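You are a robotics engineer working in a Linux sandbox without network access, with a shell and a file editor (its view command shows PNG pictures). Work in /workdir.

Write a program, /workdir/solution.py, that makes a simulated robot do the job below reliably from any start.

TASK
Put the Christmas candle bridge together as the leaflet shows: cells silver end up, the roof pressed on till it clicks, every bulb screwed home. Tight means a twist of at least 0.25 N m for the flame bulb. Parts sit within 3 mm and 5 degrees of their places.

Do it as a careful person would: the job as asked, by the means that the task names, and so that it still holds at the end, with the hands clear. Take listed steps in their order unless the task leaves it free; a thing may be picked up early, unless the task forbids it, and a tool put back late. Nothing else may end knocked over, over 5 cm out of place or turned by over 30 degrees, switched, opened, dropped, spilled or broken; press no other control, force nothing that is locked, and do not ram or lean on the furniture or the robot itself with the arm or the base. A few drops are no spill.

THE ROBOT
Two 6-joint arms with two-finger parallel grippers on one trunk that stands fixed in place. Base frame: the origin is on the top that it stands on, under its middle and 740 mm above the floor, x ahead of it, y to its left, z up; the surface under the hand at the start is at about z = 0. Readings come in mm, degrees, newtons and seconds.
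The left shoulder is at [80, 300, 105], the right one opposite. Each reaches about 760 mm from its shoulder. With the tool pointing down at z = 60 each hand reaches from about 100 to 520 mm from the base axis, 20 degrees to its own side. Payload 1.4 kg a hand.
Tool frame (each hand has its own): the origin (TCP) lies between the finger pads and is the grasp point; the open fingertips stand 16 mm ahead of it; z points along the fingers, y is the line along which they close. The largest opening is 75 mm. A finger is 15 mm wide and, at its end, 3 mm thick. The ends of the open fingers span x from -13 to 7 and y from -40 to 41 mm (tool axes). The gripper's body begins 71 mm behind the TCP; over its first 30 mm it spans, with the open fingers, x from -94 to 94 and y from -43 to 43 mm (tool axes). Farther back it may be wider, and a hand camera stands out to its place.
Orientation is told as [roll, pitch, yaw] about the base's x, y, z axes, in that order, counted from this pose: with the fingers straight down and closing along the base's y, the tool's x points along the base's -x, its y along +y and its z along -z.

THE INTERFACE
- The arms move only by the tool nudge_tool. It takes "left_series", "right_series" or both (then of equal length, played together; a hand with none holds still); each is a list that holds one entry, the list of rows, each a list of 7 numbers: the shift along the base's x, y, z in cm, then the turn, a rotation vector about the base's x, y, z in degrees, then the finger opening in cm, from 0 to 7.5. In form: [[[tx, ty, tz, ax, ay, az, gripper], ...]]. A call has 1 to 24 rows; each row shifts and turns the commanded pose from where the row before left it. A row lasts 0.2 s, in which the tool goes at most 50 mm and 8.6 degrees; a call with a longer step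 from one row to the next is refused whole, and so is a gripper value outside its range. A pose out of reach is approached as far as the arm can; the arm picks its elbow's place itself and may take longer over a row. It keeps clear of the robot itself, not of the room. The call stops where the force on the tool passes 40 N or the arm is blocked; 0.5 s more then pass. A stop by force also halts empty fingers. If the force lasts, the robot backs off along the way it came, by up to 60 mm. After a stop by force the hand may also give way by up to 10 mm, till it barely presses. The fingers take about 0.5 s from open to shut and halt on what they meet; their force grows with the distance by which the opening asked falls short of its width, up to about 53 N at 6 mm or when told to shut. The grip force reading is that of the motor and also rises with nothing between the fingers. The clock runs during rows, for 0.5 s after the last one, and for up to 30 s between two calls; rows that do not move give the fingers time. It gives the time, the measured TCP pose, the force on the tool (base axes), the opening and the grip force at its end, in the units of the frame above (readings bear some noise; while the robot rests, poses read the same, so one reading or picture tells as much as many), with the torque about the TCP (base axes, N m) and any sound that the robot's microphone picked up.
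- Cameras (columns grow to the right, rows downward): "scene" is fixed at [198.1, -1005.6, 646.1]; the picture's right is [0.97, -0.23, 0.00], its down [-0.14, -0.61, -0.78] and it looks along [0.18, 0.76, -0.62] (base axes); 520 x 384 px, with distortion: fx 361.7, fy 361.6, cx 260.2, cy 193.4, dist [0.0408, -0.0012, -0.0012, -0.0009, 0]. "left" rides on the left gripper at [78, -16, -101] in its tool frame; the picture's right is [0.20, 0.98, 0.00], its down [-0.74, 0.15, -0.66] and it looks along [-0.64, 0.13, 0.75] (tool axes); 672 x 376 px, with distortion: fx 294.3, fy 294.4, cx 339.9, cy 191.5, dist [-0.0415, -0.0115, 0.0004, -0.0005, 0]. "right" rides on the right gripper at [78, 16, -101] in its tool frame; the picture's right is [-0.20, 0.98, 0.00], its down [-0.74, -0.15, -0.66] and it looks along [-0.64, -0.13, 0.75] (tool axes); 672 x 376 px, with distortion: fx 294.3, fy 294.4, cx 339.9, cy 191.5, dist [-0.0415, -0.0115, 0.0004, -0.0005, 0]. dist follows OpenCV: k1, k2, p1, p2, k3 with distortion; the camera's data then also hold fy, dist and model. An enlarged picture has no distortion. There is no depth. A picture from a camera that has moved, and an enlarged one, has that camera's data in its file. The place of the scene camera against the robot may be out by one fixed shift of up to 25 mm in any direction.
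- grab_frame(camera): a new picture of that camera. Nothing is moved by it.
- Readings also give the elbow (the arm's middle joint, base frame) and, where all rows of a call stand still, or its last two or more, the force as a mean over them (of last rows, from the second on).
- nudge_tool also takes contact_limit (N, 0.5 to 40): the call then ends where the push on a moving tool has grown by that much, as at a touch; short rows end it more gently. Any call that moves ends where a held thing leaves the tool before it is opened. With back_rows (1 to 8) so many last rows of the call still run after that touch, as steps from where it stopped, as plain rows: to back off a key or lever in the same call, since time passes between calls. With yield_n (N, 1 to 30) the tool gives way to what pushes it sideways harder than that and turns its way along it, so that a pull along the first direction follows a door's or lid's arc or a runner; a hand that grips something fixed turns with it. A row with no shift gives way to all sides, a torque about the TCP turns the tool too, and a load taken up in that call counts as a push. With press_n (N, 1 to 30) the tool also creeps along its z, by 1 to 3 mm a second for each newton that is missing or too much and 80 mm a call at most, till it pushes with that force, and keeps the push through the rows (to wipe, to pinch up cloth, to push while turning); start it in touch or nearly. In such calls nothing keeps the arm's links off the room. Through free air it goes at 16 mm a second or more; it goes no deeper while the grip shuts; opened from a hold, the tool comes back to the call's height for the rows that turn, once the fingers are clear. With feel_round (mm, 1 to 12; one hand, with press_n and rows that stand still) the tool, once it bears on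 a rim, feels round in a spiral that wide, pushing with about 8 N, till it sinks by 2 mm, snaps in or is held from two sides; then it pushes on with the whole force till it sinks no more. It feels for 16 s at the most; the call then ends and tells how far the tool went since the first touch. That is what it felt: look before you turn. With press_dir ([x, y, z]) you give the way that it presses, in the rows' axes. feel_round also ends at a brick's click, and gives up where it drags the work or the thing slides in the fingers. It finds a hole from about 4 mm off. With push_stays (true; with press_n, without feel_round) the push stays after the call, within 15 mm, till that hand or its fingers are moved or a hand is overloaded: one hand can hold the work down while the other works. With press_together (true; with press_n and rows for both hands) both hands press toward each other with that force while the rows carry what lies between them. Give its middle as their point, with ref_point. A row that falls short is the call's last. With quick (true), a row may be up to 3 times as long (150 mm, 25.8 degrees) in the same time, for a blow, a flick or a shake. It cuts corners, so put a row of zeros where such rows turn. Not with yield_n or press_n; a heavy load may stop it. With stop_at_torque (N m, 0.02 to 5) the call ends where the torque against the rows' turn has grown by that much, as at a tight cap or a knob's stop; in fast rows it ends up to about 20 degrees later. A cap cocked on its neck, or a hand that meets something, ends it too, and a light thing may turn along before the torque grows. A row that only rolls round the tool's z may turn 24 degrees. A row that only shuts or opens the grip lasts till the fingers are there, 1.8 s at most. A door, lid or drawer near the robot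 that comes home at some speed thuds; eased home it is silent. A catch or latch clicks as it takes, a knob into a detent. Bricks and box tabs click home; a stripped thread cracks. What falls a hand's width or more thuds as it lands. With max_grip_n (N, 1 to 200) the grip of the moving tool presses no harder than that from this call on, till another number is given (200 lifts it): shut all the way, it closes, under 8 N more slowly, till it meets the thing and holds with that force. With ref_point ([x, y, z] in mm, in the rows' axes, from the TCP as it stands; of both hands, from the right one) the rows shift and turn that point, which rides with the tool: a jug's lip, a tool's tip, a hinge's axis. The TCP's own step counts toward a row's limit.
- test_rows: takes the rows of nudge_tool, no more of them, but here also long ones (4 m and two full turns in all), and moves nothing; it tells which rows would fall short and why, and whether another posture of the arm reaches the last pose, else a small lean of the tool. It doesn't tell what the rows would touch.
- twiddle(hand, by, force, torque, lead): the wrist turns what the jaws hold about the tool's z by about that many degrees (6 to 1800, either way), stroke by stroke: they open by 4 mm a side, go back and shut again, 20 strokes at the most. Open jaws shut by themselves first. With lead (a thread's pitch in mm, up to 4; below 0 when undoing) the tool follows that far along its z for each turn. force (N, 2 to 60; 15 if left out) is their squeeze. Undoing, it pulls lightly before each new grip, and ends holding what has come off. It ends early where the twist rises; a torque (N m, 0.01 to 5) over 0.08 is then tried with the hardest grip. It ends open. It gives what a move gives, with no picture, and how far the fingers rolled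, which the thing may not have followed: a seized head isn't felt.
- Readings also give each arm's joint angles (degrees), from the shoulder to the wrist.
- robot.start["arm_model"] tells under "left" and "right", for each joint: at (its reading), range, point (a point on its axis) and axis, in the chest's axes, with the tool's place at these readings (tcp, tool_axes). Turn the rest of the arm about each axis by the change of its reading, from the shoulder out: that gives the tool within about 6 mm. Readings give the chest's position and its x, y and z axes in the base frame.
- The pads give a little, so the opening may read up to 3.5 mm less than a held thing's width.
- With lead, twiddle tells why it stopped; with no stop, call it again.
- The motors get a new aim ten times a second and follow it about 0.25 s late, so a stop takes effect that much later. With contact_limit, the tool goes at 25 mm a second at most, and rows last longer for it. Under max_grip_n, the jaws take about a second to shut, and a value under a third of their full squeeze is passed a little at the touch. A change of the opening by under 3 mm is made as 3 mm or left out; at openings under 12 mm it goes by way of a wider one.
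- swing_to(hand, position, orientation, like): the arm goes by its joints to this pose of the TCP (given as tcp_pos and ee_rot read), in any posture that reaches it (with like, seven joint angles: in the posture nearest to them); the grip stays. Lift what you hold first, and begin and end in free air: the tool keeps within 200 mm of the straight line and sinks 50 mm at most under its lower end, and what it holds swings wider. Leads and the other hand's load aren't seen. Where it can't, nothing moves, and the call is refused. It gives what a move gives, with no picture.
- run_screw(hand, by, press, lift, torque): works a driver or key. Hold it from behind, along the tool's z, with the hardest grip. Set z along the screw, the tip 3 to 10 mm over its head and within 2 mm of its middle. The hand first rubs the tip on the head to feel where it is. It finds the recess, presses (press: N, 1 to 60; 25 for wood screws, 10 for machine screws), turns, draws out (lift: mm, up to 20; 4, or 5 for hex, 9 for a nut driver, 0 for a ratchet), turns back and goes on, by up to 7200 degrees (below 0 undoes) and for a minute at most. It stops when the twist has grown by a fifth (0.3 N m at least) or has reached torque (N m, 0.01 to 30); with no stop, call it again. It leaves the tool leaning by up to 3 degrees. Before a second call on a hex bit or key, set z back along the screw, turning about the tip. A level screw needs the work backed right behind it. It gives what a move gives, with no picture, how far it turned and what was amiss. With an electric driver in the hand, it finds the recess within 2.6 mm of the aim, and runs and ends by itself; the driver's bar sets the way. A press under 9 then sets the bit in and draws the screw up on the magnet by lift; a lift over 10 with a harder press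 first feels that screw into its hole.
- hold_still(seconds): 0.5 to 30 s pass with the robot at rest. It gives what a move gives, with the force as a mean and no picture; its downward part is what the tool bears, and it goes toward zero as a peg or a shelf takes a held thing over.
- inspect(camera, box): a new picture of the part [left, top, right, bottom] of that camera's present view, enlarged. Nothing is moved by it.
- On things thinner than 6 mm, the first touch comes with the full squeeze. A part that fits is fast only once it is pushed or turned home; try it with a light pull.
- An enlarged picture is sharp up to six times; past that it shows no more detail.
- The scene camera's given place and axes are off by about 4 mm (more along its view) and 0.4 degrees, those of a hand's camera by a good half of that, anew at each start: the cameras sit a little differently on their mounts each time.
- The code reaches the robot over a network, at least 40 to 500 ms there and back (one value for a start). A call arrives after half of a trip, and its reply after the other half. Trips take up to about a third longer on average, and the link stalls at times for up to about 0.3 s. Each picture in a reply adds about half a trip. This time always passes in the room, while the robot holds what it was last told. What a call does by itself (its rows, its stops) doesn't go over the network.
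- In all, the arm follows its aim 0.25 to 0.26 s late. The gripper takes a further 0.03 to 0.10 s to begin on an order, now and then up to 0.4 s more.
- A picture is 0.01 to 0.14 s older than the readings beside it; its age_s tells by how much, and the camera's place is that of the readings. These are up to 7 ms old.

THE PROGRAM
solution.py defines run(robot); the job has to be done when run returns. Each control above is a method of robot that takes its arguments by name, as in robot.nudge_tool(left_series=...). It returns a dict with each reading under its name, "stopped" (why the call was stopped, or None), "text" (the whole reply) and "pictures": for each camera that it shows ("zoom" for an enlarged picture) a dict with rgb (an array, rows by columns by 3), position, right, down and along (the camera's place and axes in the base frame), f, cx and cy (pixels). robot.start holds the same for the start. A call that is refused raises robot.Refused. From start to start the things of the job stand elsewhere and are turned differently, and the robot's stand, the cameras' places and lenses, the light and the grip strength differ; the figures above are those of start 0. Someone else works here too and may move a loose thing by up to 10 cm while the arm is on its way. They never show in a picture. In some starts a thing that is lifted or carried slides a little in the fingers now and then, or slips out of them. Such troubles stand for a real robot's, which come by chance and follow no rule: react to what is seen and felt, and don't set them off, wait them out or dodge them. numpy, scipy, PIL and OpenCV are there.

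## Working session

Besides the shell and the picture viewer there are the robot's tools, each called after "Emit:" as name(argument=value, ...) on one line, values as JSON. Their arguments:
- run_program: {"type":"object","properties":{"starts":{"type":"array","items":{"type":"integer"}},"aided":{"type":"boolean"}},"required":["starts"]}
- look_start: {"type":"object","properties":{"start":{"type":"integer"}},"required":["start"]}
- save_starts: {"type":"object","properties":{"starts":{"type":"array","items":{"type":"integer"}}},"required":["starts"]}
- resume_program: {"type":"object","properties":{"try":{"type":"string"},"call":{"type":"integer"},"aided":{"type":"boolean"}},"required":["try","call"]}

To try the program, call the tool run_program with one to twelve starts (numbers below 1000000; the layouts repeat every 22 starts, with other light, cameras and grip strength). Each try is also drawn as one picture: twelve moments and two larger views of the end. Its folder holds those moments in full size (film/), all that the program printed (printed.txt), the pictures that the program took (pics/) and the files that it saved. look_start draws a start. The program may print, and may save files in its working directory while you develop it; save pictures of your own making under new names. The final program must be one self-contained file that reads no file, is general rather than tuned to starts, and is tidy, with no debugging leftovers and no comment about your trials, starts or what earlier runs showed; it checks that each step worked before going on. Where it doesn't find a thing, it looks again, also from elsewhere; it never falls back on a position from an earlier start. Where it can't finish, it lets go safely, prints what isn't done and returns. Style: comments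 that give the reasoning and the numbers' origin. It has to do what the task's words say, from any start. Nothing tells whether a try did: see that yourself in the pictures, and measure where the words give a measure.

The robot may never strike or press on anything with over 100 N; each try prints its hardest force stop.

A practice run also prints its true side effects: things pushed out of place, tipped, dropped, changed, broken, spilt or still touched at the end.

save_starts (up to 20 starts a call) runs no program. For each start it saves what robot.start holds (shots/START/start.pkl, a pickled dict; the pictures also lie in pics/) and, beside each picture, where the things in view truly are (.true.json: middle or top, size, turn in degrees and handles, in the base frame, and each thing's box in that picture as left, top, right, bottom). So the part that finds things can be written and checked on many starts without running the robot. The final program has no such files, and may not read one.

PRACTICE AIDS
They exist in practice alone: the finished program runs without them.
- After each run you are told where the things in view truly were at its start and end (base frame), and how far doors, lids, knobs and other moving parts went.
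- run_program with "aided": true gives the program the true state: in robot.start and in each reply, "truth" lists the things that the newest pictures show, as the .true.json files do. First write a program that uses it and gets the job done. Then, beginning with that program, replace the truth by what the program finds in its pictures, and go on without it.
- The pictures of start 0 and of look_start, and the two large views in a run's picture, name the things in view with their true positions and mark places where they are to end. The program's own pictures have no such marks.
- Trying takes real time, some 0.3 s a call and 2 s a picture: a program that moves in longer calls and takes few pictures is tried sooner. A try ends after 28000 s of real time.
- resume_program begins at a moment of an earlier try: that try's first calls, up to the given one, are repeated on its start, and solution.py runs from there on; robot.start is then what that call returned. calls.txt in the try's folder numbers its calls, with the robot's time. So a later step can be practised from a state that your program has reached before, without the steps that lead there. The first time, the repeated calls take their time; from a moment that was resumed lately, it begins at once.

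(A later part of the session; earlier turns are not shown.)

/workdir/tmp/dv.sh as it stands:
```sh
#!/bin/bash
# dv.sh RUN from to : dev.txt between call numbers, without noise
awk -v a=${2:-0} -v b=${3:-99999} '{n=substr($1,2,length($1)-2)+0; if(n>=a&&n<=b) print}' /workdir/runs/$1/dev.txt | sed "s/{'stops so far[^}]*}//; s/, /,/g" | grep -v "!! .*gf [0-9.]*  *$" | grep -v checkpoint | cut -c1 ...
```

View /tmp/sheet.png

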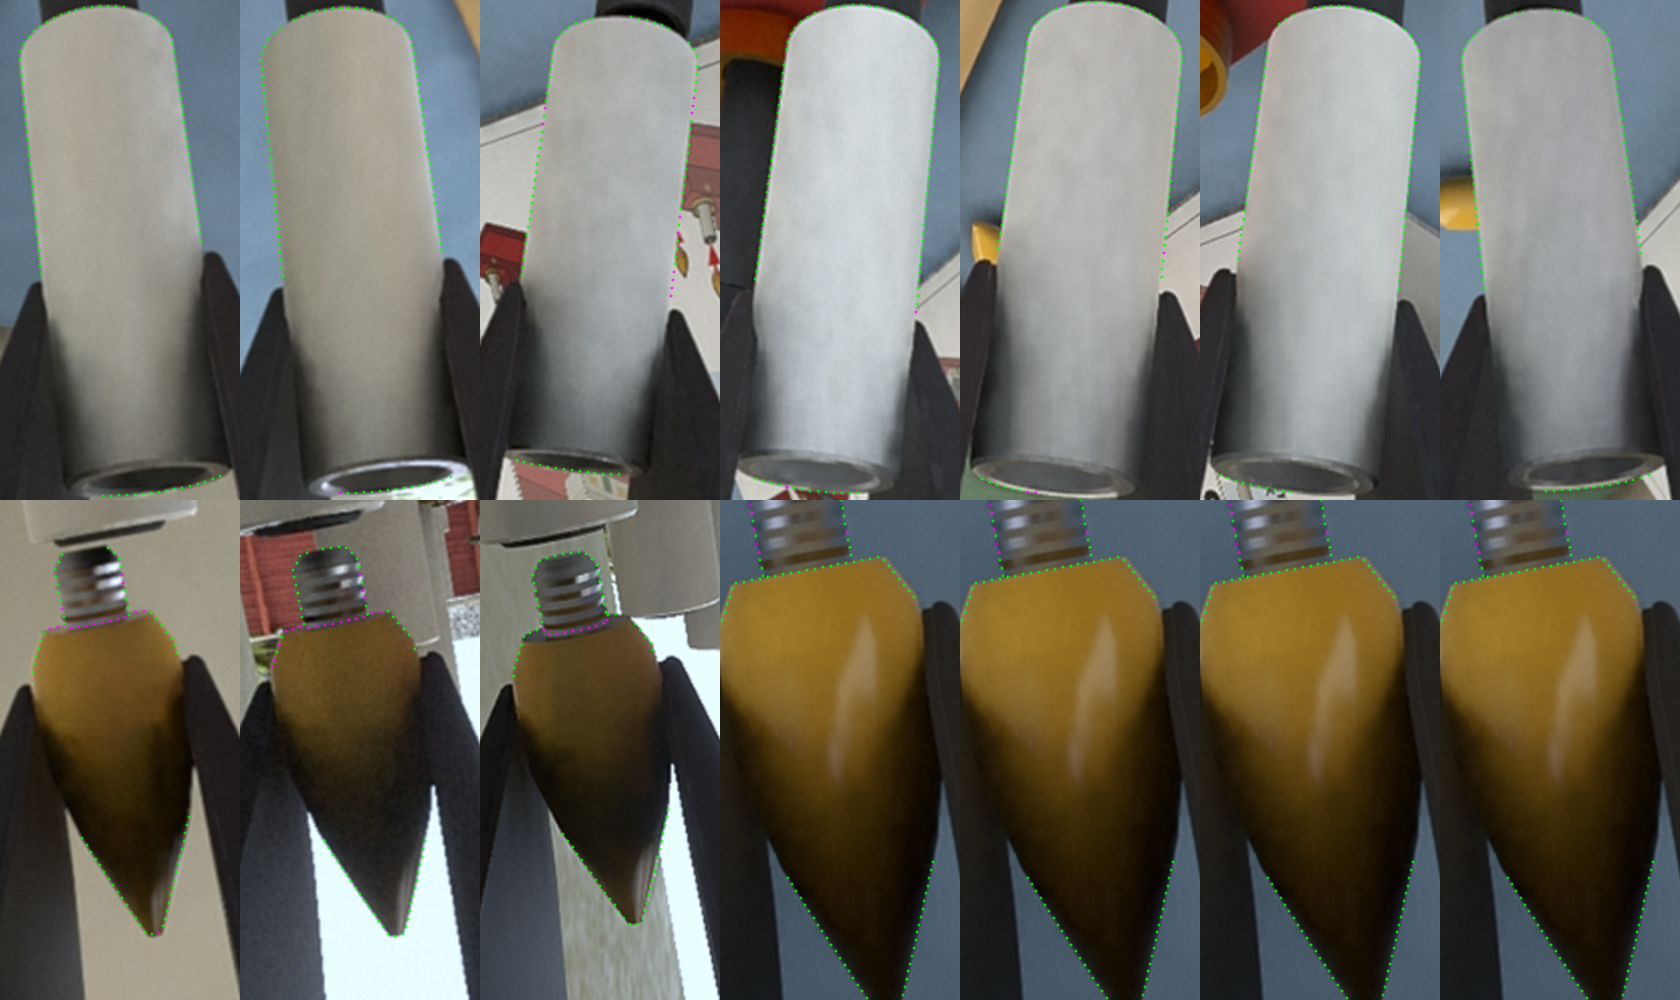

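```bash
cd /workdir && W=150; export W; for a in "025_start4 275 286" "025_start11 211 221" "025_start9 862 873" "025_start5 195 204" "025_start9 640 649" "025_start5 278 291" "025_start5 525 534" "025_start3 530 545"; do echo "-- $a"; tmp/dv.sh $a | grep -v "searched\|==" | sed 's/M\[[^]]*\]//' | tail -6; done
```

```text
-- 025_start4 275 286
[275] choose dish 4 1 cost 2.3 
[275] take dish right [505.0,66.0,-1.0] tilt 0 lean 30 w 41.3
[285] TROUBLE the right hand does not get to its place ['attempt','fetch','take','settle']
[286] search (array([504.63544959, 64.93748648, 27.00382487]),) {'least': 1}
-- 025_start11 211 221
[213]   examine dish 2 77/80 336/443 [0.0,-0.4,1.1] [2.1,0.1] bridge [-1.6,2.7,0.4]
[213] choose dish 4 1 cost 3.2 
[213] take dish right [332.0,273.0,0.0] tilt 0 lean 45 w 41.3
[218]   astray [-2.9,-5.8,-2.4,-1.3,0.5,0.1] F[-0.6,1.1,7.1]  gap 53.6 gf 0.2  
[220] TROUBLE the right hand does not get to its place ['attempt','fetch','take','settle']
[221] search (array([335.41011783,269.57664367, 20.01821244]),) {'least': 1}
-- 025_start9 862 873
[864] choose bulb 5 3 cost 3.1 stations
[864] take bulb right [453.0,-564.0,10.0] tilt 90 lean 105 w 20.6
[866]   astray [1.8,2.3,-3.9,0.6,-0.0,0.1] F[2.5,-2.2,1.4]  gap 33.7 gf 0.2  
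[869]   astray [-3.7,3.6,-2.6,1.1,1.0,0.3] F[5.1,-0.9,2.5]  gap 33.7 gf 0.1  
[872] TROUBLE the right hand does not get to its place ['attempt','fetch','take','settle']
[873] search (array([ 471.2932822 ,-582.48597539,  20.96027229]),) {'least': 1}
-- 025_start5 195 204
[199] choose dish 2 3 cost 2.9 
[199] take dish right [303.0,276.0,-0.0] tilt 0 lean 40 w 41.3
[203]   astray [-3.3,-6.6,-3.2,-1.6,0.6,-0.2] F[2.0,2.8,5.0]  gap 53.6 gf 0.0  
[203] TROUBLE the right hand was stopped: it ended far from its aim ['attempt','fetch','take','straight']
[204]   astray [2.0,7.2,3.2,1.7,-0.6,-0.0] F[-1.4,-3.8,-0.9]  gap 53.8 gf 0.1  
[204] search (array([296.03247448,263.42381819, 17.23059802]),) {'least': 1}
-- 025_start9 640 649
[643] choose bulb 1 4 cost 3.1 stations
[643] take bulb right [210.0,-567.0,10.0] tilt 90 lean -55 w 20.6
[648]   astray [-4.4,4.8,-2.8,1.4,0.8,0.1] F[-1.5,4.9,11.6]  gap 33.6 gf 0.1  
[648] TROUBLE the right hand was stopped: it ended far from its aim ['attempt','fetch','take','straight']
[649]   astray [3.5,-5.2,2.0,-1.6,-1.1,-0.1] F[0.5,0.0,-1.9]  gap 33.7 gf 0.0  
[649] search (array([ 198.46650646,-533.56526234,  17.3401457 ]),) {'least': 1}
-- 025_start5 278 291
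[287]   swing [2.9,-1.4,-2.3] tilt [-1.5,1.0] F[1.5,-1.5,7.3]  gap 41.0 gf 17.1  
[288]   sight [2.7,-2.0,-1.2] tilt [-1.9,1.6] 105/108 279/299 
[289]   swing [2.3,-1.1,0.5] tilt [-2.0,1.6] F[4.1,-5.9,3.3]  gap 41.0 gf 16.9  
[290]   sight [2.0,-1.0,-1.1] tilt [-2.1,1.8] 102/106 282/307 
[290] TROUBLE the way is out of reach ['attempt','thread','line_up','straight']
[291] lay [216.0,-136.0,20.0]
-- 025_start5 525 534
[525]   examine sleeve 4 101/107 216/253 [-0.0,-0.2,-0.1] [-0.1,0.0] bridge [7.4,5.3,0.7]
[525] search () {}
[528] choose sleeve 3 1 cost 5.9 stations
[528] take sleeve right [572.0,77.0,11.0] tilt 90 lean -45 w 21.6
[533] TROUBLE the way is out of reach ['attempt','fetch','take','straight']
[534] search (array([575.29642564, 88.57627112, 56.39841246]),) {'least': 1}
-- 025_start3 530 545
[542]   sight [-0.0,2.9,-2.0] tilt [-0.5,-1.8] 93/107 150/154 
[543]   swing [0.8,4.3,4.5] tilt [-1.0,-2.3] F[-3.5,-2.8,-2.2]  gap 41.0 gf 16.3  
[544]   sight [1.3,3.9,4.1] tilt [-1.1,-2.3] 88/103 191/197 
[544] TROUBLE the way is out of reach ['attempt','thread','line_up','straight']
[545]   astray [-1.1,-1.4,-4.2,-0.1,0.3,-0.0] F[2.5,2.4,0.0]  gap 41.0 gf 16.1  
[545] lay [252.0,30.0,20.0]
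```

```bash
cd /workdir && cp -r src old/v025 && wc -l src/*
```

```text
   180 src/a_base.py
   367 src/b_track.py
   111 src/c_things.py
   143 src/d_belief.py
   138 src/e_room.py
   202 src/f_move.py
   262 src/g_scene.py
   243 src/h_crew.py
   213 src/i_plan.py
   149 src/j_hand.py
   215 src/k_fit.py
   130 src/l_job.py
    11 src/z_run.txt
  2364 total
```

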